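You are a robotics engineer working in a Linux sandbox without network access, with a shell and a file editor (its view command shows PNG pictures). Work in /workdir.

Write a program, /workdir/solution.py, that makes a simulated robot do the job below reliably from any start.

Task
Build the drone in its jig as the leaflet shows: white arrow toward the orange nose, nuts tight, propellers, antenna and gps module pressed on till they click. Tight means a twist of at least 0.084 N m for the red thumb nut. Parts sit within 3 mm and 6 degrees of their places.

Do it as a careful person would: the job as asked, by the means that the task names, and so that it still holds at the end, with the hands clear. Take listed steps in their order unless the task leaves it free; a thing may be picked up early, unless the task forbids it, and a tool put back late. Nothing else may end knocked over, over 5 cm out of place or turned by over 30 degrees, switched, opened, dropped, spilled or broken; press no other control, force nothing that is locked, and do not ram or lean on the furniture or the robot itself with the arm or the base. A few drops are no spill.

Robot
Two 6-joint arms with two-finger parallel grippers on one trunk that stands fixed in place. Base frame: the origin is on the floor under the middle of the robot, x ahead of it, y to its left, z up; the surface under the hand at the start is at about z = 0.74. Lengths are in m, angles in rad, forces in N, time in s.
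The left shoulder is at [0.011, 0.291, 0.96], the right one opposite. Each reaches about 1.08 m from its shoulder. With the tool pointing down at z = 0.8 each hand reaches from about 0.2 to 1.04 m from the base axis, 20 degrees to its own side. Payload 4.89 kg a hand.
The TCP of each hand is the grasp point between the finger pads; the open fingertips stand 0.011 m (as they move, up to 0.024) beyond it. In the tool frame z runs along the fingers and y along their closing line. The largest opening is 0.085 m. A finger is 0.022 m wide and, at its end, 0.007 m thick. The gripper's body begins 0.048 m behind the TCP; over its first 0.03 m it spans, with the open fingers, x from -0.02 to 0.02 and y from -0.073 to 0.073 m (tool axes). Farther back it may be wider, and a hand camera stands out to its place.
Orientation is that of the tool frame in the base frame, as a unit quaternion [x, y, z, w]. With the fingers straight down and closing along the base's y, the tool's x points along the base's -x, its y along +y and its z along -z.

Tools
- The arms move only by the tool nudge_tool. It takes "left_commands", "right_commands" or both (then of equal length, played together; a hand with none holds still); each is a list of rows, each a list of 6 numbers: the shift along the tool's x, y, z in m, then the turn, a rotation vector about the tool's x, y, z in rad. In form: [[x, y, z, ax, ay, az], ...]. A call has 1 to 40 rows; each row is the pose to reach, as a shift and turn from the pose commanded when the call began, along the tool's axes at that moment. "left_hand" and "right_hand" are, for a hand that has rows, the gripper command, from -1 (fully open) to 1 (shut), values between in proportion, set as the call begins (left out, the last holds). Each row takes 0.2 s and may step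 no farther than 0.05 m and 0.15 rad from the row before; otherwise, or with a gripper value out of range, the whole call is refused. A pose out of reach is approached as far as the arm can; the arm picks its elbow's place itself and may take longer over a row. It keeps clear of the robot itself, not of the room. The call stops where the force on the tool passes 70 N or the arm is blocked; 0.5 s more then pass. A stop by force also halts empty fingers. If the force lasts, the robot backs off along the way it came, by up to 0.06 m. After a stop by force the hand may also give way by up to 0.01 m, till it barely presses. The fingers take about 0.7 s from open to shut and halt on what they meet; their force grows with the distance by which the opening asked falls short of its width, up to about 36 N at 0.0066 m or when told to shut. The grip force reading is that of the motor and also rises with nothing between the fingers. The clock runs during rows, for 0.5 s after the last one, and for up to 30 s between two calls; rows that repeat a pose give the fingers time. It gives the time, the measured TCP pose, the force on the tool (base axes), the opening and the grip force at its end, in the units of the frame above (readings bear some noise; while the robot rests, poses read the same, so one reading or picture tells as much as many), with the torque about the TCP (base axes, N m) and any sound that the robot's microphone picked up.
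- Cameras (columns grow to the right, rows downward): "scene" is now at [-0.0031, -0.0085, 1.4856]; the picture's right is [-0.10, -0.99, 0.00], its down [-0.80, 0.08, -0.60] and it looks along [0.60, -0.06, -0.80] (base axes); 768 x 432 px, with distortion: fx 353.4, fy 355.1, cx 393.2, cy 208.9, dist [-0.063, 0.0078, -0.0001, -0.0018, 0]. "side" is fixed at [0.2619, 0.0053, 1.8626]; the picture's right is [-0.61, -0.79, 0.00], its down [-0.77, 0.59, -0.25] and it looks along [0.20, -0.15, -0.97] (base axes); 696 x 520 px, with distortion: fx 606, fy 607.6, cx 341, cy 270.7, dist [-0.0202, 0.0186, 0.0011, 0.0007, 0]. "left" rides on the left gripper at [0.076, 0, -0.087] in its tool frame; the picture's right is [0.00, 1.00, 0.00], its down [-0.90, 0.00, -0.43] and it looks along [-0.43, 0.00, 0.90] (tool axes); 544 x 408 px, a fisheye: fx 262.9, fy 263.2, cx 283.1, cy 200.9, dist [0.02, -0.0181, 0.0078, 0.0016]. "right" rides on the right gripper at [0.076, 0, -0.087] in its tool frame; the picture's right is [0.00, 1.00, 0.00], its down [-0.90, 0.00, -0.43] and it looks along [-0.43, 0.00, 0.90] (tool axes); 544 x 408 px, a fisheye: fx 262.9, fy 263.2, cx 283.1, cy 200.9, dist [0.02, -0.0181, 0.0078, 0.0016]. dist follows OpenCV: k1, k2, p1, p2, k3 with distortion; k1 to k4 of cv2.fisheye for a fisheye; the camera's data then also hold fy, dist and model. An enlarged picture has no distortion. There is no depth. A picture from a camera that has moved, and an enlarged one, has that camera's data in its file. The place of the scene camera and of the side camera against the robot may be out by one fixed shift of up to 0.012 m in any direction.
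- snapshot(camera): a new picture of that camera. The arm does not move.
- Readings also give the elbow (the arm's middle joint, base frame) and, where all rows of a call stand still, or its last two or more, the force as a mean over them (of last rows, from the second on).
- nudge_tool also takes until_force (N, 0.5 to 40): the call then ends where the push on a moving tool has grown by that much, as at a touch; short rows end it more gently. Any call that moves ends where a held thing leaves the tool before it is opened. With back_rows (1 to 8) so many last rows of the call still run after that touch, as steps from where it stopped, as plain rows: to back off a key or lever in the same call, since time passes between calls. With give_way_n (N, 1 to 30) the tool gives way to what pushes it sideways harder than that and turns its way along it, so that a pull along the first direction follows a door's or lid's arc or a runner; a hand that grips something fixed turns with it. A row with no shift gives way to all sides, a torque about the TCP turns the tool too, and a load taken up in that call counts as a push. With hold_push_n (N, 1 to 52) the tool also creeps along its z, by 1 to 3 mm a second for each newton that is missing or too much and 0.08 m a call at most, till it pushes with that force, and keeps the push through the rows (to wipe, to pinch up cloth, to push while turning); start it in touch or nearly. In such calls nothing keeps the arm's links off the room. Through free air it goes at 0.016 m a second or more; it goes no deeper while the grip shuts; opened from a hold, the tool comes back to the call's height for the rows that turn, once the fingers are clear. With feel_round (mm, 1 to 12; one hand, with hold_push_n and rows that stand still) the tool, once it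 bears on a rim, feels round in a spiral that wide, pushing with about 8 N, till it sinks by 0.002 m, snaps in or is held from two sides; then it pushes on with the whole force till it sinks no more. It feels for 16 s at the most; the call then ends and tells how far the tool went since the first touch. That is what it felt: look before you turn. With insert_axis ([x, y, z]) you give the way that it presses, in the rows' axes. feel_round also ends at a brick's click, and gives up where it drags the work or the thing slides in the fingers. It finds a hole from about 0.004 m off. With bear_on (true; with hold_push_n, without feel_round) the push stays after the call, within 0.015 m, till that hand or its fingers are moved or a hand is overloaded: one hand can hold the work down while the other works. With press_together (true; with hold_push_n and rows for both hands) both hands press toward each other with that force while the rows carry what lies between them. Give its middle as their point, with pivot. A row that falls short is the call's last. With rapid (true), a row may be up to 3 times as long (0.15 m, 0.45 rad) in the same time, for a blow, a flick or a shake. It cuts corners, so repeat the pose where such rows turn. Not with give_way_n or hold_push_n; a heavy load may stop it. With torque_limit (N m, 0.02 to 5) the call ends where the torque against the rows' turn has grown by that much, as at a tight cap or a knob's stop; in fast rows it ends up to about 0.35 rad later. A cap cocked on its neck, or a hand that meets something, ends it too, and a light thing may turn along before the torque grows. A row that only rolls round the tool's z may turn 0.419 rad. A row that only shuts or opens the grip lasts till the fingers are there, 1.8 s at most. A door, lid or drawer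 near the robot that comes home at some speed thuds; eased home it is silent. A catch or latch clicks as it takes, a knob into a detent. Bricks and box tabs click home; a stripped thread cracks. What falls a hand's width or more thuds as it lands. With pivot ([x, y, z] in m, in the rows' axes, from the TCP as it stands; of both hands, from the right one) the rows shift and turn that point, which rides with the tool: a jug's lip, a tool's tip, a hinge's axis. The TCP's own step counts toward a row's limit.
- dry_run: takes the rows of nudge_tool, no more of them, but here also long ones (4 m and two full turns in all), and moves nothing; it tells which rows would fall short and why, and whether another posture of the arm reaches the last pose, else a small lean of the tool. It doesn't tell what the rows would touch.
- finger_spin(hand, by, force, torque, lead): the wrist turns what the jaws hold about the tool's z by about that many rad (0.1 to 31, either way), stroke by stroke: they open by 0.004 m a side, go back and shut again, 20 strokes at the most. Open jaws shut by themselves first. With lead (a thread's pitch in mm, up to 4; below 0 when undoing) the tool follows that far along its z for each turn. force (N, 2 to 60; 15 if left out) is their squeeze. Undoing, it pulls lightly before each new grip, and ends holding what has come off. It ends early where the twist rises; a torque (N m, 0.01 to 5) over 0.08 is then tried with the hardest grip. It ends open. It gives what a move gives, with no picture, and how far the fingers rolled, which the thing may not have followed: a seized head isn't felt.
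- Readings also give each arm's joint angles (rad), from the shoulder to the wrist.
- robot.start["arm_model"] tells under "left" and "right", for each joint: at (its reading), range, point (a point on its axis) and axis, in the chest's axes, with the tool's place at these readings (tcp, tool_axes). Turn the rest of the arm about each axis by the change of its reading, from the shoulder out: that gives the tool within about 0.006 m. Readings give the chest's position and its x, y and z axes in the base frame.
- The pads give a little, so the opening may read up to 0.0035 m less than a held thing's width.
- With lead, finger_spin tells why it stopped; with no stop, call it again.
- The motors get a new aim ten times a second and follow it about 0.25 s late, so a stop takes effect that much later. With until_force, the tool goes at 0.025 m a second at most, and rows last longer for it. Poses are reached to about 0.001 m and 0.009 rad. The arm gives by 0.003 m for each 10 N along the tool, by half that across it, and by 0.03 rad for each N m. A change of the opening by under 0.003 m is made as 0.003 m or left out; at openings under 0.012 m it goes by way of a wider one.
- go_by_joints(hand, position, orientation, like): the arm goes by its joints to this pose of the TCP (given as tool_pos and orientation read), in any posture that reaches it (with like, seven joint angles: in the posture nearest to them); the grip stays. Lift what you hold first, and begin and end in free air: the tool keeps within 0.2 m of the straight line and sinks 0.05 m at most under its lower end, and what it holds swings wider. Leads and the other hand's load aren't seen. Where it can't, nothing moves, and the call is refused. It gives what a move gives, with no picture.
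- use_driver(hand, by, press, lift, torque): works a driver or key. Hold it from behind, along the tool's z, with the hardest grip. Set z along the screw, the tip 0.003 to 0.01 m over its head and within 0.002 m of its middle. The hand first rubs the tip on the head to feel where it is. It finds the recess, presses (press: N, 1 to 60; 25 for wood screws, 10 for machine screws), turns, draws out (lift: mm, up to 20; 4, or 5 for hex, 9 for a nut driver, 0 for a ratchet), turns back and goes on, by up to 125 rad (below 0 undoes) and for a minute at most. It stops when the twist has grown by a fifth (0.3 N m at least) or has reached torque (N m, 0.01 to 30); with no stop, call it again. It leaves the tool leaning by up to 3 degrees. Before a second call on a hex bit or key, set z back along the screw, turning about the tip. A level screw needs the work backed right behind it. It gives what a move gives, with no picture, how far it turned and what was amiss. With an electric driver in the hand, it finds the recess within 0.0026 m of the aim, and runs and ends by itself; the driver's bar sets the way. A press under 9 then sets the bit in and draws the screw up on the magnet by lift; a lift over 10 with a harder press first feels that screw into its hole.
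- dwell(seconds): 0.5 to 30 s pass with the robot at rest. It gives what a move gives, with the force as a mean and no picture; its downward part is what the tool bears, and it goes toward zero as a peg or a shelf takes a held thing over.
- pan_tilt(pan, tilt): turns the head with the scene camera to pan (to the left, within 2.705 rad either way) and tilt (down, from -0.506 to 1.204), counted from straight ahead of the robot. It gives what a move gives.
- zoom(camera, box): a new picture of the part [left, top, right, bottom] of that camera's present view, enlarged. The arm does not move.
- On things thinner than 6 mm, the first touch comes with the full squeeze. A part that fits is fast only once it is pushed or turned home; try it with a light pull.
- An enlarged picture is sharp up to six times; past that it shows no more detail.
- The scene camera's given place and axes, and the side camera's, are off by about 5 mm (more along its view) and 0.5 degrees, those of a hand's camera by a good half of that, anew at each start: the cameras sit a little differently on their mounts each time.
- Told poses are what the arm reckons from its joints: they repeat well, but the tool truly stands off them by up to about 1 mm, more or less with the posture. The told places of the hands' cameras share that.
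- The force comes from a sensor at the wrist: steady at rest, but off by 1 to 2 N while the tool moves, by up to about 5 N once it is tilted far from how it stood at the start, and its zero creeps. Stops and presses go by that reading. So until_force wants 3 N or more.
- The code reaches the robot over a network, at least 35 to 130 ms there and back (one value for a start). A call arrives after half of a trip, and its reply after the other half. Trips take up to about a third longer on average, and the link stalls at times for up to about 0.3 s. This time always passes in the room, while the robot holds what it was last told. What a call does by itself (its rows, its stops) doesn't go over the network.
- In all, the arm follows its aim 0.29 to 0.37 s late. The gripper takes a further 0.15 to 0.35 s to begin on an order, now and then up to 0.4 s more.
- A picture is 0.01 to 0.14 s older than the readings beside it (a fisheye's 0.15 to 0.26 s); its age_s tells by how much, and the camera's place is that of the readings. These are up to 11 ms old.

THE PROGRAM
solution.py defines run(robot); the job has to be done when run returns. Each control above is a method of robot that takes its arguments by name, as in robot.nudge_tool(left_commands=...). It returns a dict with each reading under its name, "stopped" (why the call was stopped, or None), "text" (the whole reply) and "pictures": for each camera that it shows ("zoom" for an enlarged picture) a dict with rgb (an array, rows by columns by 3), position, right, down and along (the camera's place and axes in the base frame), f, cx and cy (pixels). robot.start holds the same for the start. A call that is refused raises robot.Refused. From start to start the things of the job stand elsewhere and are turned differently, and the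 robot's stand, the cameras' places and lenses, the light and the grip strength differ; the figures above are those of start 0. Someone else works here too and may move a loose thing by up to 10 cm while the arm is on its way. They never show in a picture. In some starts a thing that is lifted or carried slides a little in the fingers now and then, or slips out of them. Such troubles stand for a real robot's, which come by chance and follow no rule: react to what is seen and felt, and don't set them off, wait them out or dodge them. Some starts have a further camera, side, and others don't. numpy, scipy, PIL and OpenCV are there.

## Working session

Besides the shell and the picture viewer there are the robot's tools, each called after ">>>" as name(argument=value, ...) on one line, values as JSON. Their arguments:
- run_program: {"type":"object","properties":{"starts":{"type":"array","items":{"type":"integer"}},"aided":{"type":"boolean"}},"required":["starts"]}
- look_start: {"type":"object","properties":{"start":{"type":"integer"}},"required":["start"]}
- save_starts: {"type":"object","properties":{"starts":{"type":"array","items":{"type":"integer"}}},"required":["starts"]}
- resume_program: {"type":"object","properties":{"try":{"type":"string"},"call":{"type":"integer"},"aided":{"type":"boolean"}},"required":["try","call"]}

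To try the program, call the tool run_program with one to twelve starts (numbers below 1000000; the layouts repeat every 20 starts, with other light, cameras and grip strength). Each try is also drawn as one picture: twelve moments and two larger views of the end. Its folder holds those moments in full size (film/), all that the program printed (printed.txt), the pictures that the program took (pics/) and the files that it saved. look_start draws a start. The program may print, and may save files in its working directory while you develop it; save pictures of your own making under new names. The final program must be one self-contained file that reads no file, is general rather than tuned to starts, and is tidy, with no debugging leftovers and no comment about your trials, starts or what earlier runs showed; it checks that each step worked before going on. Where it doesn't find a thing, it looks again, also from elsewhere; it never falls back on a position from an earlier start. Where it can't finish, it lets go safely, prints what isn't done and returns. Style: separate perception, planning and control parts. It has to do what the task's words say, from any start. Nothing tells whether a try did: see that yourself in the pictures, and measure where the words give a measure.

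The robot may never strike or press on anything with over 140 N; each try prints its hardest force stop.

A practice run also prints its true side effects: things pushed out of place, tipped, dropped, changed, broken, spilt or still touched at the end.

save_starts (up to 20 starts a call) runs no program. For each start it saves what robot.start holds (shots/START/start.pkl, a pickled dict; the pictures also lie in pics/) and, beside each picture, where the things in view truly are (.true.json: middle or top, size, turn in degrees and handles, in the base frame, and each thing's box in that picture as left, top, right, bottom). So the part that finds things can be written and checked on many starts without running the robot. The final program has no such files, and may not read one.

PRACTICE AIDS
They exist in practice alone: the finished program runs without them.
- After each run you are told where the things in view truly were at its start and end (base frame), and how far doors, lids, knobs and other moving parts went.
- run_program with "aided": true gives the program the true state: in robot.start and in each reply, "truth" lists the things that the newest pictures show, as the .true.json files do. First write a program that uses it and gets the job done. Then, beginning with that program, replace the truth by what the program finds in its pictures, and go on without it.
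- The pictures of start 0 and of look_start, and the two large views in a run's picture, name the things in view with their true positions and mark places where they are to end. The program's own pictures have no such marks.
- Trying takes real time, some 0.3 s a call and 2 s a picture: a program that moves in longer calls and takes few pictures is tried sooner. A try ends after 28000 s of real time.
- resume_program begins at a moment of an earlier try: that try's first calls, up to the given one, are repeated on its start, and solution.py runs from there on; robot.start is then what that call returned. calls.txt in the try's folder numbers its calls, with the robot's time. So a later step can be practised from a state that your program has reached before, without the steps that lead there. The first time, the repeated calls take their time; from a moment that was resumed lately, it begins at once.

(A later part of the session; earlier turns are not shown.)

>>> run_program(starts=[60,61,62,63,64,65,66,67,68,69,70,71])

```text
start 60: the program ran to its end; ended at 966 s after 499 calls; force stops 0; side effects: none; picture: runs/023_start60/film.png
truly, at the start (base frame, m): motor arm middle [0.425, 0.032, 0.762], turned -60.0 degrees; motor arm middle [0.456, -0.144, 0.765], turned -24.0 degrees; motor arm middle [0.512, -0.008, 0.766], turned -71.0 degrees; motor arm middle [0.694, -0.006, 0.766], turned -40.0 degrees; silver clamp plate middle [0.71, -0.3, 0.76], turned -90.0 degrees; blue speed controller middle [0.521, -0.259, 0.754], turned -147.0 degrees; green flight controller middle [0.517, -0.357, 0.754], turned -113.0 degrees; orange camera pod middle [0.618, -0.298, 0.762], turned -90.0 degrees; teal tail mount middle [0.614, -0.4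, 0.762], turned -90.0 degrees; top plate middle [0.71, -0.402, 0.762], turned -90.0 degrees; red thumb nut middle [0.608, -0.189, 0.755], turned -62.0 degrees; red thumb nut middle [0.443, -0.323, 0.755], turned -114.0 degrees; red thumb nut middle [0.46, -0.371, 0.755], turned -90.0 degrees; red thumb nut middle [0.578, -0.219, 0.755], turned 23.0 degrees; white gps module middle [0.513, -0.431, 0.757], turned -88.0 degrees; push-in antenna middle [0.47, -0.492, 0.784], turned -90.0 degrees
truly, at the end (base frame, m): motor arm middle [0.642, -0.074, 0.771], turned 45.0 degrees; motor arm middle [0.548, -0.166, 0.771], turned -136.0 degrees; motor arm middle [0.549, -0.074, 0.771], turned 135.0 degrees; motor arm middle [0.641, -0.168, 0.771], turned -46.0 degrees; silver clamp plate middle [0.596, -0.121, 0.769], turned -90.0 degrees; blue speed controller middle [0.6, -0.121, 0.775], turned -90.0 degrees; green flight controller middle [0.596, -0.12, 0.784], turned -91.0 degrees; orange camera pod middle [0.549, -0.12, 0.782], turned -90.0 degrees; teal tail mount middle [0.639, -0.121, 0.782], turned -90.0 degrees; top plate middle [0.595, -0.12, 0.798], turned -90.0 degrees; red thumb nut middle [0.627, -0.153, 0.802], turned -89.0 degrees; red thumb nut middle [0.564, -0.088, 0.802], turned -126.0 degrees; red thumb nut middle [0.628, -0.089, 0.802], turned -99.0 degrees; red thumb nut middle [0.563, -0.152, 0.802], turned -20.0 degrees; white gps module middle [0.595, -0.12, 0.804], turned -91.0 degrees; push-in antenna middle [0.647, -0.121, 0.813], turned -60.0 degrees
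The drone is built.

start 61: the program ran to its end; ended at 1117 s after 530 calls; force stops 0; side effects: none; picture: runs/023_start61/film.png
truly, at the start (base frame, m): motor arm middle [0.716, 0.011, 0.766], turned -6.0 degrees; motor arm middle [0.745, 0.138, 0.771], turned 90.0 degrees; motor arm middle [0.8, 0.188, 0.766], turned -89.0 degrees; motor arm middle [0.915, 0.169, 0.766], turned 156.0 degrees; silver clamp plate middle [0.91, -0.25, 0.76], turned -90.0 degrees; blue speed controller middle [0.712, -0.208, 0.754], turned 145.0 degrees; green flight controller middle [0.733, -0.305, 0.754], turned -90.0 degrees; orange camera pod middle [0.818, -0.248, 0.762], turned -90.0 degrees; teal tail mount middle [0.814, -0.35, 0.762], turned -90.0 degrees; top plate middle [0.91, -0.352, 0.762], turned -90.0 degrees; red thumb nut middle [0.794, -0.131, 0.755], turned 156.0 degrees; red thumb nut middle [0.692, -0.362, 0.755], turned 140.0 degrees; red thumb nut middle [0.675, -0.33, 0.755], turned 79.0 degrees; red thumb nut middle [0.645, -0.28, 0.755], turned -64.0 degrees; white gps module middle [0.733, -0.368, 0.757], turned -90.0 degrees; push-in antenna middle [0.67, -0.442, 0.784], turned -90.0 degrees
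truly, at the end (base frame, m): motor arm middle [0.749, -0.024, 0.771], turned 136.0 degrees; motor arm middle [0.749, -0.117, 0.771], turned -135.0 degrees; motor arm middle [0.842, -0.023, 0.771], turned 45.0 degrees; motor arm middle [0.842, -0.116, 0.771], turned -45.0 degrees; silver clamp plate middle [0.796, -0.07, 0.769], turned 0.0 degrees; blue speed controller middle [0.8, -0.07, 0.775], turned -90.0 degrees; green flight controller middle [0.795, -0.07, 0.784], turned -90.0 degrees; orange camera pod middle [0.749, -0.07, 0.782], turned -90.0 degrees; teal tail mount middle [0.839, -0.07, 0.782], turned -90.0 degrees; top plate middle [0.796, -0.07, 0.798], turned -90.0 degrees; red thumb nut middle [0.828, -0.102, 0.802], turned 122.0 degrees; red thumb nut middle [0.828, -0.038, 0.802], turned 125.0 degrees; red thumb nut middle [0.764, -0.038, 0.802], turned 51.0 degrees; red thumb nut middle [0.764, -0.102, 0.802], turned -100.0 degrees; white gps module middle [0.796, -0.07, 0.804], turned -90.0 degrees; push-in antenna middle [0.846, -0.07, 0.813], turned -60.0 degrees
Trying again: the flight controller has moved.
The drone is built.

start 62: the program ran to its end; ended at 1124 s after 576 calls; force stops 0; side effects: none; picture: runs/023_start62/film.png
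truly, at the start (base frame, m): motor arm middle [0.55, 0.212, 0.764], turned 18.0 degrees; motor arm middle [0.573, 0.34, 0.766], turned -133.0 degrees; motor arm middle [0.72, 0.288, 0.771], turned 90.0 degrees; motor arm middle [0.804, 0.286, 0.771], turned 57.0 degrees; silver clamp plate middle [0.81, -0.1, 0.76], turned -90.0 degrees; blue speed controller middle [0.637, -0.082, 0.754], turned -90.0 degrees; green flight controller middle [0.596, -0.153, 0.754], turned -55.0 degrees; orange camera pod middle [0.718, -0.098, 0.762], turned -90.0 degrees; teal tail mount middle [0.715, -0.2, 0.762], turned 16.0 degrees; top plate middle [0.81, -0.202, 0.762], turned -90.0 degrees; red thumb nut middle [0.609, -0.02, 0.755], turned -101.0 degrees; red thumb nut middle [0.558, -0.254, 0.755], turned -34.0 degrees; red thumb nut middle [0.57, 0.015, 0.755], turned -130.0 degrees; red thumb nut middle [0.603, 0.01, 0.755], turned -108.0 degrees; white gps module middle [0.614, -0.24, 0.757], turned -44.0 degrees; push-in antenna middle [0.57, -0.292, 0.784], turned -90.0 degrees
truly, at the end (base frame, m): motor arm middle [0.649, 0.127, 0.771], turned 135.0 degrees; motor arm middle [0.65, 0.033, 0.771], turned -135.0 degrees; motor arm middle [0.741, 0.126, 0.771], turned 46.0 degrees; motor arm middle [0.742, 0.033, 0.771], turned -45.0 degrees; silver clamp plate middle [0.696, 0.079, 0.769], turned 0.0 degrees; blue speed controller middle [0.7, 0.08, 0.775], turned -90.0 degrees; green flight controller middle [0.696, 0.08, 0.784], turned -90.0 degrees; orange camera pod middle [0.649, 0.08, 0.782], turned -90.0 degrees; teal tail mount middle [0.739, 0.08, 0.782], turned -90.0 degrees; top plate middle [0.696, 0.08, 0.798], turned -90.0 degrees; red thumb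 nut middle [0.728, 0.047, 0.802], turned -133.0 degrees; red thumb nut middle [0.728, 0.111, 0.802], turned -10.0 degrees; red thumb nut middle [0.664, 0.048, 0.802], turned 178.0 degrees; red thumb nut middle [0.664, 0.112, 0.802], turned -128.0 degrees; white gps module middle [0.696, 0.08, 0.804], turned -90.0 degrees; push-in antenna middle [0.747, 0.08, 0.813], turned -60.0 degrees
Trying again: the flight controller has moved.
Trying again: the yellow propeller has slipped out of the fingers.
The drone is built.

start 63: the program ran to its end; ended at 1087 s after 551 calls; force stops 0; side effects: none; picture: runs/023_start63/film.png
truly, at the start (base frame, m): motor arm middle [0.57, 0.138, 0.771], turned 90.0 degrees; motor arm middle [0.591, -0.072, 0.766], turned 82.0 degrees; motor arm middle [0.686, 0.189, 0.766], turned -45.0 degrees; motor arm middle [0.767, 0.026, 0.766], turned -147.0 degrees; silver clamp plate middle [0.81, -0.25, 0.76], turned -90.0 degrees; blue speed controller middle [0.626, -0.225, 0.754], turned -169.0 degrees; green flight controller middle [0.617, -0.321, 0.754], turned -68.0 degrees; orange camera pod middle [0.73, -0.214, 0.762], turned -92.0 degrees; teal tail mount middle [0.714, -0.35, 0.762], turned -90.0 degrees; top plate middle [0.81, -0.352, 0.762], turned -90.0 degrees; red thumb nut middle [0.685, 0.009, 0.755], turned -84.0 degrees; red thumb nut middle [0.542, -0.14, 0.755], turned -120.0 degrees; red thumb nut middle [0.595, -0.158, 0.755], turned 112.0 degrees; red thumb nut middle [0.56, -0.369, 0.755], turned -90.0 degrees; white gps module middle [0.6, -0.389, 0.757], turned -156.0 degrees; push-in antenna middle [0.57, -0.442, 0.784], turned -90.0 degrees
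truly, at the end (base frame, m): motor arm middle [0.648, -0.115, 0.771], turned -136.0 degrees; motor arm middle [0.649, -0.023, 0.771], turned 134.0 degrees; motor arm middle [0.741, -0.117, 0.771], turned -46.0 degrees; motor arm middle [0.742, -0.024, 0.771], turned 45.0 degrees; silver clamp plate middle [0.695, -0.07, 0.769], turned -90.0 degrees; blue speed controller middle [0.699, -0.07, 0.775], turned -90.0 degrees; green flight controller middle [0.695, -0.07, 0.784], turned -90.0 degrees; orange camera pod middle [0.648, -0.07, 0.782], turned -90.0 degrees; teal tail mount middle [0.738, -0.07, 0.782], turned -90.0 degrees; top plate middle [0.696, -0.07, 0.798], turned -90.0 degrees; red thumb nut middle [0.663, -0.038, 0.802], turned -127.0 degrees; red thumb nut middle [0.727, -0.102, 0.802], turned -161.0 degrees; red thumb nut middle [0.663, -0.102, 0.802], turned 79.0 degrees; red thumb nut middle [0.727, -0.038, 0.802], turned -101.0 degrees; white gps module middle [0.696, -0.07, 0.804], turned 179.0 degrees; push-in antenna middle [0.746, -0.07, 0.813], turned -60.0 degrees
The drone is built.

start 64: the program ran to its end; ended at 1052 s after 510 calls; force stops 0; side effects: none; picture: runs/023_start64/film.png
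truly, at the start (base frame, m): motor arm middle [0.682, 0.112, 0.771], turned -108.0 degrees; motor arm middle [0.751, 0.118, 0.771], turned -79.0 degrees; motor arm middle [0.82, 0.188, 0.771], turned 90.0 degrees; motor arm middle [0.951, 0.246, 0.76], turned 30.0 degrees; silver clamp plate middle [0.91, -0.2, 0.76], turned -90.0 degrees; blue speed controller middle [0.737, -0.182, 0.754], turned -90.0 degrees; green flight controller middle [0.733, -0.255, 0.754], turned -90.0 degrees; orange camera pod middle [0.818, -0.198, 0.762], turned -90.0 degrees; teal tail mount middle [0.815, -0.3, 0.762], turned -90.0 degrees; top plate middle [0.91, -0.302, 0.762], turned -90.0 degrees; red thumb nut middle [0.675, 0.001, 0.755], turned -142.0 degrees; red thumb nut middle [0.668, -0.308, 0.755], turned -106.0 degrees; red thumb nut middle [0.702, -0.077, 0.755], turned 95.0 degrees; red thumb nut middle [0.692, -0.275, 0.755], turned 20.0 degrees; white gps module middle [0.767, -0.332, 0.757], turned 29.0 degrees; push-in antenna middle [0.67, -0.392, 0.784], turned -90.0 degrees
truly, at the end (base frame, m): motor arm middle [0.841, 0.026, 0.771], turned 47.0 degrees; motor arm middle [0.749, 0.026, 0.771], turned 135.0 degrees; motor arm middle [0.842, -0.066, 0.771], turned -44.0 degrees; motor arm middle [0.749, -0.066, 0.771], turned -136.0 degrees; silver clamp plate middle [0.795, -0.021, 0.769], turned -90.0 degrees; blue speed controller middle [0.8, -0.021, 0.775], turned -90.0 degrees; green flight controller middle [0.795, -0.021, 0.784], turned -90.0 degrees; orange camera pod middle [0.749, -0.02, 0.782], turned -90.0 degrees; teal tail mount middle [0.839, -0.021, 0.782], turned -90.0 degrees; top plate middle [0.796, -0.021, 0.798], turned -90.0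 degrees; red thumb nut middle [0.764, 0.012, 0.802], turned 177.0 degrees; red thumb nut middle [0.828, 0.011, 0.802], turned -126.0 degrees; red thumb nut middle [0.763, -0.052, 0.802], turned 40.0 degrees; red thumb nut middle [0.827, -0.053, 0.802], turned 11.0 degrees; white gps module middle [0.796, -0.021, 0.804], turned 0.0 degrees; push-in antenna middle [0.846, -0.021, 0.813], turned -60.0 degrees
The drone is built.

start 65: the program ran to its end; ended at 997 s after 527 calls; force stops 0; side effects: none; picture: runs/023_start65/film.png
truly, at the start (base frame, m): motor arm middle [0.48, 0.263, 0.762], turned 57.0 degrees; motor arm middle [0.645, 0.238, 0.771], turned 55.0 degrees; motor arm middle [0.524, 0.073, 0.766], turned 22.0 degrees; motor arm middle [0.734, 0.125, 0.766], turned -100.0 degrees; silver clamp plate middle [0.76, -0.1, 0.76], turned -90.0 degrees; blue speed controller middle [0.59, -0.051, 0.754], turned -93.0 degrees; green flight controller middle [0.583, -0.155, 0.754], turned -90.0 degrees; orange camera pod middle [0.668, -0.098, 0.762], turned -90.0 degrees; teal tail mount middle [0.664, -0.2, 0.762], turned -90.0 degrees; top plate middle [0.76, -0.202, 0.762], turned -90.0 degrees; red thumb nut middle [0.653, 0.143, 0.755], turned -46.0 degrees; red thumb nut middle [0.559, 0.193, 0.755], turned -76.0 degrees; red thumb nut middle [0.522, -0.199, 0.755], turned -146.0 degrees; red thumb nut middle [0.506, -0.043, 0.755], turned -80.0 degrees; white gps module middle [0.838, -0.249, 0.747], turned 75.0 degrees; push-in antenna middle [0.52, -0.292, 0.784], turned -90.0 degrees
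truly, at the end (base frame, m): motor arm middle [0.6, 0.126, 0.771], turned 135.0 degrees; motor arm middle [0.692, 0.033, 0.771], turned -45.0 degrees; motor arm middle [0.599, 0.034, 0.771], turned -136.0 degrees; motor arm middle [0.692, 0.127, 0.771], turned 46.0 degrees; silver clamp plate middle [0.646, 0.08, 0.769], turned 0.0 degrees; blue speed controller middle [0.65, 0.08, 0.775], turned -90.0 degrees; green flight controller middle [0.646, 0.08, 0.784], turned -90.0 degrees; orange camera pod middle [0.599, 0.079, 0.782], turned -90.0 degrees; teal tail mount middle [0.689, 0.08, 0.782], turned -90.0 degrees; top plate middle [0.647, 0.079, 0.798], turned -90.0 degrees; red thumb nut middle [0.678, 0.111, 0.802], turned -112.0 degrees; red thumb nut middle [0.614, 0.112, 0.802], turned -125.0 degrees; red thumb nut middle [0.678, 0.047, 0.802], turned -165.0 degrees; red thumb nut middle [0.614, 0.048, 0.802], turned -129.0 degrees; white gps module middle [0.647, 0.079, 0.804], turned 90.0 degrees; push-in antenna middle [0.697, 0.08, 0.813], turned -60.0 degrees
Trying again: the gps module isn't where it was seen.
The drone is built.

start 66: the program ran to its end; ended at 1077 s after 526 calls; force stops 0; side effects: none; picture: runs/023_start66/film.png
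truly, at the start (base frame, m): motor arm middle [0.537, 0.089, 0.762], turned -17.0 degrees; motor arm middle [0.551, 0.234, 0.766], turned -59.0 degrees; motor arm middle [0.705, 0.14, 0.771], turned 98.0 degrees; motor arm middle [0.821, 0.214, 0.766], turned 143.0 degrees; silver clamp plate middle [0.81, -0.2, 0.76], turned -90.0 degrees; blue speed controller middle [0.64, -0.134, 0.754], turned 138.0 degrees; green flight controller middle [0.633, -0.255, 0.754], turned -90.0 degrees; orange camera pod middle [0.718, -0.198, 0.762], turned -90.0 degrees; teal tail mount middle [0.714, -0.3, 0.762], turned -90.0 degrees; top plate middle [0.81, -0.302, 0.762], turned -90.0 degrees; red thumb nut middle [0.567, -0.105, 0.755], turned 71.0 degrees; red thumb nut middle [0.638, 0.073, 0.755], turned 131.0 degrees; red thumb nut middle [0.579, -0.041, 0.755], turned 130.0 degrees; red thumb nut middle [0.583, -0.239, 0.755], turned -161.0 degrees; white gps module middle [0.659, -0.306, 0.757], turned -90.0 degrees; push-in antenna middle [0.57, -0.392, 0.784], turned -90.0 degrees
truly, at the end (base frame, m): motor arm middle [0.741, 0.026, 0.771], turned 46.0 degrees; motor arm middle [0.742, -0.067, 0.771], turned -44.0 degrees; motor arm middle [0.649, -0.068, 0.771], turned -135.0 degrees; motor arm middle [0.648, 0.025, 0.771], turned 136.0 degrees; silver clamp plate middle [0.695, -0.021, 0.769], turned -90.0 degrees; blue speed controller middle [0.699, -0.021, 0.775], turned -90.0 degrees; green flight controller middle [0.695, -0.021, 0.784], turned -90.0 degrees; orange camera pod middle [0.648, -0.021, 0.782], turned -90.0 degrees; teal tail mount middle [0.738, -0.021, 0.782], turned -90.0 degrees; top plate middle [0.696, -0.021, 0.798], turned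 -90.0 degrees; red thumb nut middle [0.663, 0.011, 0.802], turned 23.0 degrees; red thumb nut middle [0.727, 0.011, 0.802], turned 100.0 degrees; red thumb nut middle [0.663, -0.053, 0.802], turned 84.0 degrees; red thumb nut middle [0.727, -0.053, 0.802], turned 157.0 degrees; white gps module middle [0.696, -0.021, 0.804], turned -90.0 degrees; push-in antenna middle [0.746, -0.021, 0.813], turned -60.0 degrees
The drone is built.

start 67: the program ran to its end; ended at 1254 s after 610 calls; force stops 0; side effects: none; picture: runs/023_start67/film.png
truly, at the start (base frame, m): motor arm middle [0.621, 0.296, 0.762], turned -63.0 degrees; motor arm middle [0.633, 0.098, 0.762], turned 40.0 degrees; motor arm middle [0.766, 0.243, 0.766], turned 8.0 degrees; motor arm middle [0.922, 0.484, 0.756], turned 177.0 degrees; silver clamp plate middle [0.91, -0.15, 0.76], turned -90.0 degrees; blue speed controller middle [0.737, -0.132, 0.754], turned -90.0 degrees; green flight controller middle [0.728, -0.197, 0.754], turned 127.0 degrees; orange camera pod middle [0.818, -0.148, 0.762], turned -90.0 degrees; teal tail mount middle [0.814, -0.25, 0.762], turned -90.0 degrees; top plate middle [0.91, -0.252, 0.762], turned -90.0 degrees; red thumb nut middle [0.789, -0.042, 0.755], turned -164.0 degrees; red thumb nut middle [0.672, -0.088, 0.755], turned -111.0 degrees; red thumb nut middle [0.653, 0.013, 0.755], turned 56.0 degrees; red thumb nut middle [0.639, -0.297, 0.755], turned 121.0 degrees; white gps module middle [0.733, -0.268, 0.757], turned -90.0 degrees; push-in antenna middle [0.67, -0.342, 0.784], turned -90.0 degrees
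truly, at the end (base frame, m): motor arm middle [0.749, -0.016, 0.771], turned -136.0 degrees; motor arm middle [0.75, 0.077, 0.771], turned 135.0 degrees; motor arm middle [0.842, 0.076, 0.771], turned 44.0 degrees; motor arm middle [0.84, -0.018, 0.771], turned -48.0 degrees; silver clamp plate middle [0.796, 0.03, 0.769], turned -1.0 degrees; blue speed controller middle [0.8, 0.03, 0.775], turned -91.0 degrees; green flight controller middle [0.795, 0.03, 0.784], turned -91.0 degrees; orange camera pod middle [0.749, 0.03, 0.782], turned -91.0 degrees; teal tail mount middle [0.839, 0.029, 0.782], turned -90.0 degrees; top plate middle [0.796, 0.029, 0.798], turned -91.0 degrees; red thumb nut middle [0.763, -0.002, 0.802], turned 132.0 degrees; red thumb nut middle [0.827, -0.002, 0.802], turned -151.0 degrees; red thumb nut middle [0.764, 0.062, 0.802], turned 6.0 degrees; red thumb nut middle [0.828, 0.062, 0.802], turned 96.0 degrees; white gps module middle [0.796, 0.029, 0.804], turned -91.0 degrees; push-in antenna middle [0.846, 0.029, 0.813], turned -60.0 degrees
Trying again: the motor arm has slipped out of the fingers.
Trying again: the fingers missed the motor arm.
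The drone is built.

start 68: the program ran to its end; ended at 1125 s after 565 calls; force stops 0; side effects: none; picture: runs/023_start68/film.png
truly, at the start (base frame, m): motor arm middle [0.701, 0.242, 0.771], turned 111.0 degrees; motor arm middle [0.67, 0.087, 0.766], turned 62.0 degrees; motor arm middle [0.824, 0.149, 0.766], turned 116.0 degrees; motor arm middle [0.953, 0.17, 0.766], turned 93.0 degrees; silver clamp plate middle [0.91, -0.15, 0.76], turned -90.0 degrees; blue speed controller middle [0.751, -0.117, 0.754], turned -120.0 degrees; green flight controller middle [0.742, -0.185, 0.754], turned 171.0 degrees; orange camera pod middle [0.818, -0.148, 0.762], turned -90.0 degrees; teal tail mount middle [0.814, -0.25, 0.762], turned -90.0 degrees; top plate middle [0.91, -0.252, 0.762], turned -90.0 degrees; red thumb nut middle [0.665, -0.034, 0.755], turned 124.0 degrees; red thumb nut middle [0.689, -0.204, 0.755], turned -118.0 degrees; red thumb nut middle [0.733, -0.061, 0.755], turned 164.0 degrees; red thumb nut middle [0.658, -0.22, 0.755], turned -12.0 degrees; white gps module middle [0.754, -0.25, 0.757], turned 8.0 degrees; push-in antenna middle [0.67, -0.342, 0.784], turned -90.0 degrees
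truly, at the end (base frame, m): motor arm middle [0.842, -0.016, 0.771], turned -44.0 degrees; motor arm middle [0.748, 0.075, 0.771], turned 137.0 degrees; motor arm middle [0.841, 0.076, 0.771], turned 46.0 degrees; motor arm middle [0.749, -0.017, 0.771], turned -134.0 degrees; silver clamp plate middle [0.795, 0.03, 0.769], turned -90.0 degrees; blue speed controller middle [0.799, 0.029, 0.775], turned -90.0 degrees; green flight controller middle [0.795, 0.03, 0.784], turned -90.0 degrees; orange camera pod middle [0.748, 0.03, 0.782], turned -90.0 degrees; teal tail mount middle [0.838, 0.03, 0.782], turned -90.0 degrees; top plate middle [0.796, 0.03, 0.798], turned -90.0 degrees; red thumb nut middle [0.763, -0.003, 0.802], turned 84.0 degrees; red thumb nut middle [0.827, -0.002, 0.802], turned 161.0 degrees; red thumb nut middle [0.763, 0.061, 0.802], turned 130.0 degrees; red thumb nut middle [0.827, 0.062, 0.802], turned -47.0 degrees; white gps module middle [0.796, 0.03, 0.804], turned 0.0 degrees; push-in antenna middle [0.846, 0.03, 0.813], turned -59.0 degrees
The drone is built.

start 69: the program ran to its end; ended at 1043 s after 564 calls; force stops 0; side effects: none; picture: runs/023_start69/film.png
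truly, at the start (base frame, m): motor arm middle [0.638, 0.211, 0.766], turned -86.0 degrees; motor arm middle [0.756, 0.235, 0.771], turned 106.0 degrees; motor arm middle [0.82, 0.238, 0.771], turned 90.0 degrees; motor arm middle [0.915, 0.189, 0.766], turned 54.0 degrees; silver clamp plate middle [0.91, -0.15, 0.76], turned -90.0 degrees; blue speed controller middle [0.722, -0.143, 0.754], turned -162.0 degrees; green flight controller middle [0.733, -0.205, 0.754], turned -90.0 degrees; orange camera pod middle [0.813, -0.131, 0.762], turned -1.0 degrees; teal tail mount middle [0.793, -0.209, 0.762], turned 91.0 degrees; top plate middle [0.91, -0.252, 0.762], turned -90.0 degrees; red thumb nut middle [0.684, 0.035, 0.755], turned -41.0 degrees; red thumb nut middle [0.641, -0.269, 0.755], turned 161.0 degrees; red thumb nut middle [0.797, 0.093, 0.755], turned 85.0 degrees; red thumb nut middle [0.692, -0.211, 0.755], turned 75.0 degrees; white gps module middle [0.715, -0.27, 0.757], turned -114.0 degrees; push-in antenna middle [0.67, -0.342, 0.784], turned -90.0 degrees
truly, at the end (base frame, m): motor arm middle [0.749, -0.016, 0.771], turned -136.0 degrees; motor arm middle [0.75, 0.076, 0.771], turned 134.0 degrees; motor arm middle [0.842, 0.077, 0.771], turned 46.0 degrees; motor arm middle [0.842, -0.016, 0.771], turned -44.0 degrees; silver clamp plate middle [0.796, 0.029, 0.769], turned 0.0 degrees; blue speed controller middle [0.8, 0.029, 0.775], turned -91.0 degrees; green flight controller middle [0.796, 0.029, 0.784], turned -91.0 degrees; orange camera pod middle [0.749, 0.029, 0.782], turned -90.0 degrees; teal tail mount middle [0.839, 0.03, 0.782], turned -90.0 degrees; top plate middle [0.796, 0.03, 0.798], turned -90.0 degrees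; red thumb nut middle [0.763, 0.062, 0.802], turned -78.0 degrees; red thumb nut middle [0.827, -0.003, 0.802], turned 139.0 degrees; red thumb nut middle [0.827, 0.061, 0.802], turned 11.0 degrees; red thumb nut middle [0.763, -0.002, 0.802], turned 64.0 degrees; white gps module middle [0.796, 0.03, 0.804], turned -90.0 degrees; push-in antenna middle [0.847, 0.03, 0.813], turned -60.0 degrees
Trying again: the thumb nut has moved.
Trying again: the pink propeller doesn't lie well in the fingers.
The drone is built.

start 70: the program ran to its end; ended at 1158 s after 595 calls; force stops 0; side effects: none; picture: runs/023_start70/film.png
truly, at the start (base frame, m): motor arm middle [0.56, 0.01, 0.766], turned -35.0 degrees; motor arm middle [0.663, 0.122, 0.771], turned -101.0 degrees; motor arm middle [0.72, 0.138, 0.771], turned 90.0 degrees; motor arm middle [0.805, 0.105, 0.771], turned 35.0 degrees; silver clamp plate middle [0.81, -0.25, 0.76], turned -90.0 degrees; blue speed controller middle [0.605, -0.207, 0.754], turned 103.0 degrees; green flight controller middle [0.597, -0.297, 0.754], turned 65.0 degrees; orange camera pod middle [0.718, -0.248, 0.762], turned -90.0 degrees; teal tail mount middle [0.71, -0.354, 0.762], turned 86.0 degrees; top plate middle [0.81, -0.352, 0.762], turned -90.0 degrees; red thumb nut middle [0.576, -0.097, 0.755], turned -44.0 degrees; red thumb nut middle [0.548, -0.236, 0.755], turned -171.0 degrees; red thumb nut middle [0.544, -0.278, 0.755], turned -36.0 degrees; red thumb nut middle [0.564, -0.129, 0.755], turned 81.0 degrees; white gps module middle [0.599, -0.529, 0.747], turned 170.0 degrees; push-in antenna middle [0.57, -0.442, 0.784], turned -90.0 degrees
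truly, at the end (base frame, m): motor arm middle [0.647, -0.025, 0.771], turned 138.0 degrees; motor arm middle [0.649, -0.117, 0.771], turned -133.0 degrees; motor arm middle [0.741, -0.023, 0.771], turned 45.0 degrees; motor arm middle [0.741, -0.116, 0.771], turned -46.0 degrees; silver clamp plate middle [0.695, -0.07, 0.769], turned 1.0 degrees; blue speed controller middle [0.699, -0.07, 0.775], turned -90.0 degrees; green flight controller middle [0.694, -0.07, 0.784], turned -90.0 degrees; orange camera pod middle [0.648, -0.07, 0.782], turned -90.0 degrees; teal tail mount middle [0.738, -0.069, 0.782], turned -89.0 degrees; top plate middle [0.695, -0.069, 0.798], turned -90.0 degrees; red thumb nut middle [0.663, -0.102, 0.802], turned -96.0 degrees; red thumb nut middle [0.727, -0.101, 0.802], turned 156.0 degrees; red thumb nut middle [0.727, -0.037, 0.802], turned -44.0 degrees; red thumb nut middle [0.663, -0.038, 0.802], turned 36.0 degrees; white gps module middle [0.695, -0.069, 0.804], turned -89.0 degrees; push-in antenna middle [0.746, -0.069, 0.813], turned -61.0 degrees
Trying again: the motor arm is caught.
Trying again: the pink propeller has slipped out of the fingers.
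The drone is built.

start 71: the program ran to its end; ended at 1155 s after 616 calls; force stops 0; side effects: none; picture: runs/023_start71/film.png
truly, at the start (base frame, m): motor arm middle [0.62, 0.188, 0.771], turned 90.0 degrees; motor arm middle [0.697, 0.164, 0.771], turned -128.0 degrees; motor arm middle [0.6, 0.036, 0.766], turned 67.0 degrees; motor arm middle [0.887, -0.078, 0.766], turned 115.0 degrees; silver clamp plate middle [0.86, -0.2, 0.76], turned -90.0 degrees; blue speed controller middle [0.655, -0.315, 0.754], turned -97.0 degrees; green flight controller middle [0.674, -0.227, 0.754], turned -59.0 degrees; orange camera pod middle [0.768, -0.198, 0.762], turned -90.0 degrees; teal tail mount middle [0.776, -0.293, 0.762], turned 83.0 degrees; top plate middle [0.86, -0.302, 0.762], turned -90.0 degrees; red thumb nut middle [0.642, -0.102, 0.755], turned -35.0 degrees; red thumb nut middle [0.6, -0.1, 0.755], turned 71.0 degrees; red thumb nut middle [0.588, -0.296, 0.755], turned 118.0 degrees; red thumb nut middle [0.675, -0.077, 0.755], turned 151.0 degrees; white gps module middle [0.67, -0.463, 0.755], turned -23.0 degrees; push-in antenna middle [0.62, -0.392, 0.784], turned -90.0 degrees
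truly, at the end (base frame, m): motor arm middle [0.792, 0.026, 0.771], turned 45.0 degrees; motor arm middle [0.699, -0.068, 0.771], turned -135.0 degrees; motor arm middle [0.699, 0.026, 0.771], turned 135.0 degrees; motor arm middle [0.792, -0.067, 0.771], turned -44.0 degrees; silver clamp plate middle [0.745, -0.021, 0.769], turned -90.0 degrees; blue speed controller middle [0.749, -0.021, 0.775], turned -90.0 degrees; green flight controller middle [0.745, -0.021, 0.784], turned -90.0 degrees; orange camera pod middle [0.698, -0.021, 0.782], turned -90.0 degrees; teal tail mount middle [0.788, -0.021, 0.782], turned -90.0 degrees; top plate middle [0.746, -0.02, 0.798], turned -90.0 degrees; red thumb nut middle [0.713, -0.053, 0.802], turned -92.0 degrees; red thumb nut middle [0.713, 0.011, 0.802], turned 2.0 degrees; red thumb nut middle [0.777, -0.053, 0.802], turned 90.0 degrees; red thumb nut middle [0.777, 0.011, 0.802], turned 74.0 degrees; white gps module middle [0.746, -0.02, 0.804], turned 0.0 degrees; push-in antenna middle [0.796, -0.021, 0.813], turned -60.0 degrees
Trying again: the thumb nut has slipped out of the fingers.
Trying again: the gps module isn't where it was seen.
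Trying again: the gps module has slipped out of the fingers.
The drone is built.
```

```bash
cd /workdir && ls runs/023_start60 runs/023_start60/film && for s in 60 61 62 63 64 65 66 67 68 69 70 71; do echo $s snaps $(grep -c -i snap runs/023_start$s/calls.txt) spins $(grep -c finger_spin runs/023_start$s/calls.txt); done; tail -12 runs/023_start60/calls.txt | cut -c1-250; tail -5 runs/023_start60/printed.txt | cut -c1-400
```

```text
runs/023_start60:
calls.txt
film
film.png
pics
printed.txt
solution.py

runs/023_start60/film:
00_0s.png
01_37s.png
02_74s.png
03_109s.png
04_158s.png
05_221s.png
06_278s.png
07_386s.png
08_563s.png
09_708s.png
10_834s.png
11_966s.png
60 snaps 0 spins 8
61 snaps 0 spins 8
62 snaps 0 spins 8
63 snaps 0 spins 8
64 snaps 0 spins 8
65 snaps 0 spins 8
66 snaps 0 spins 8
67 snaps 0 spins 8
68 snaps 0 spins 8
69 snaps 0 spins 8
70 snaps 0 spins 8
71 snaps 0 spins 8
488 951.5 s nudge_tool
489 951.5 s zoom
490 951.6 s zoom
491 954.0 s nudge_tool
492 955.5 s nudge_tool
493 958.2 s nudge_tool
494 959.5 s nudge_tool
495 960.8 s nudge_tool
496 960.9 s zoom
497 962.2 s nudge_tool
498 963.5 s nudge_tool
499 966.0 s nudge_tool
The drone is built.
```

View /workdir/runs/023_start60/film.png

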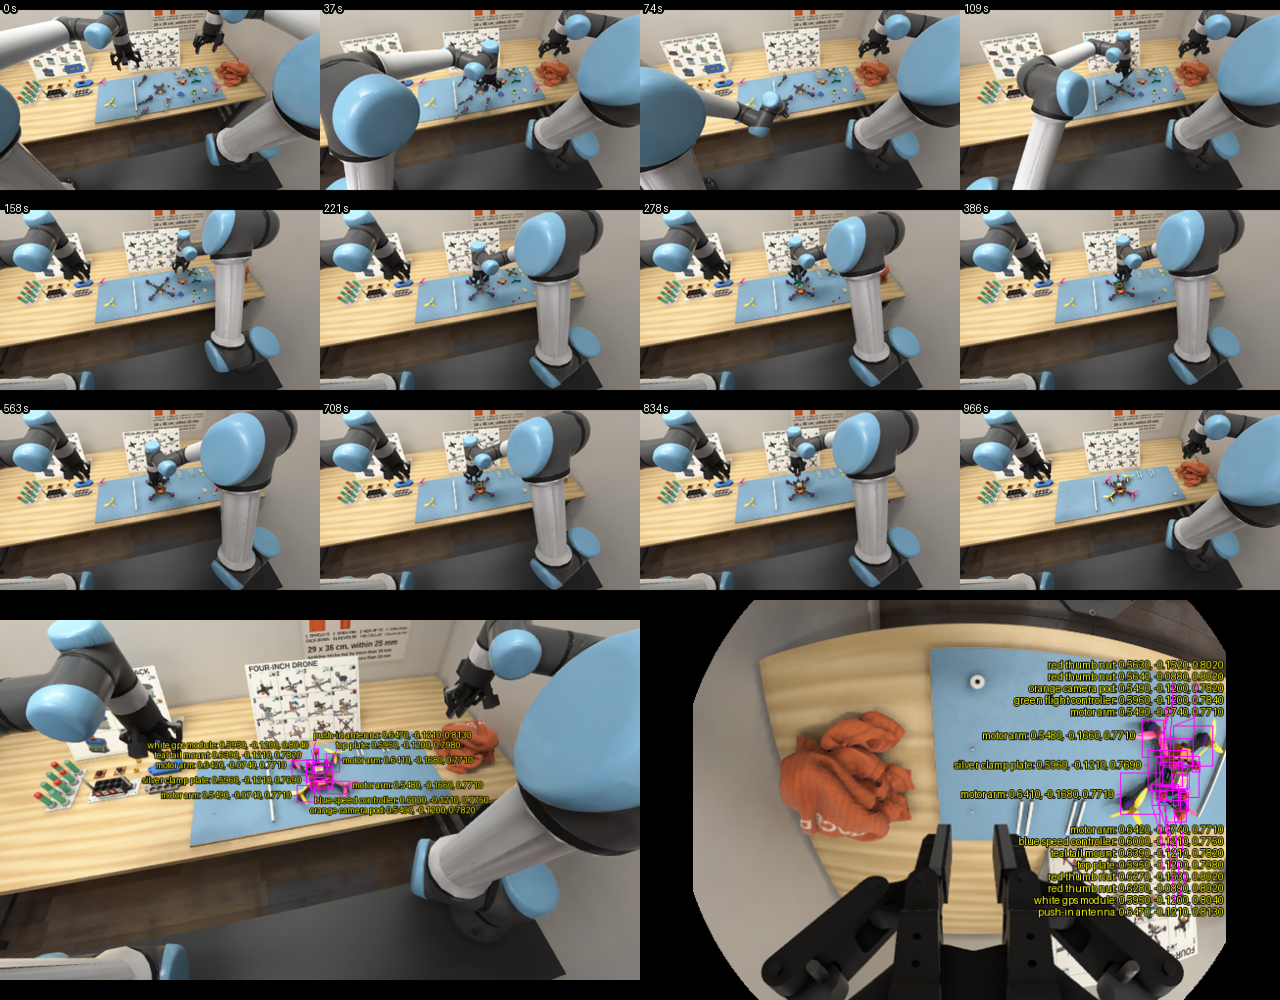

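```bash
cd /workdir && cat > dev/ends.py <<'EOF'
import sys, glob, cv2, numpy as np
run, starts = sys.argv[1], sys.argv[2:]
tiles=[]
for s in starts:
    f=sorted(glob.glob(f'/workdir/runs/{run}_start{s}/film/*.png'))[-1]
    im=cv2.imread(f)
    hsv=cv2.cvtColor(im,cv2.COLOR_BGR2HSV)
    m=((hsv[...,0]>158)&(hsv[...,0]<172)&(hsv[...,1]>110)&(hsv[...,2]>110))
    m[:, :im.shape[1]//4]=0
    ys,xs=np.nonzero(m)
    cx,cy=int(np.mean([np.percentile(xs,5),np.percentile(xs,95)])),int(np.mean([np.percentile(ys,5),np.percentile(ys,95)]))
    p=cv2.copyMakeBorder(im,100,100,100,100,0)[cy+100-48:cy+100+48,cx+100-64:cx+100+64]
    p=cv2.resize(p,None,fx=3,fy=3,interpolation=cv2.INTER_CUBIC)
    cv2.putText(p,s,(4,18),0,0.6,(255,255,255),2); tiles.append(p)
while len(tiles)%4: tiles.append(tiles[0]*0)
cv2.imwrite('/tmp/e.png',np.vstack([np.hstack(tiles[i:i+4]) for i in range(0,len(tiles),4)]))
EOF
python3 dev/ends.py 023 60 61 62 63 64 65 66 67 68 69 70 71; ls runs/023_start60/pics | tail -30 | grep png | tr '\n' ' '; ls runs/023_start60/pics | wc -l
```

```text
507_zoom.png 509_zoom.png 511_zoom.png 517_zoom.png 519_zoom.png 520_zoom.png 528_zoom.png 531_zoom.png 533_zoom.png 539_zoom.png 541_zoom.png 542_zoom.png 544_zoom.png 545_zoom.png 551_zoom.png 298
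```

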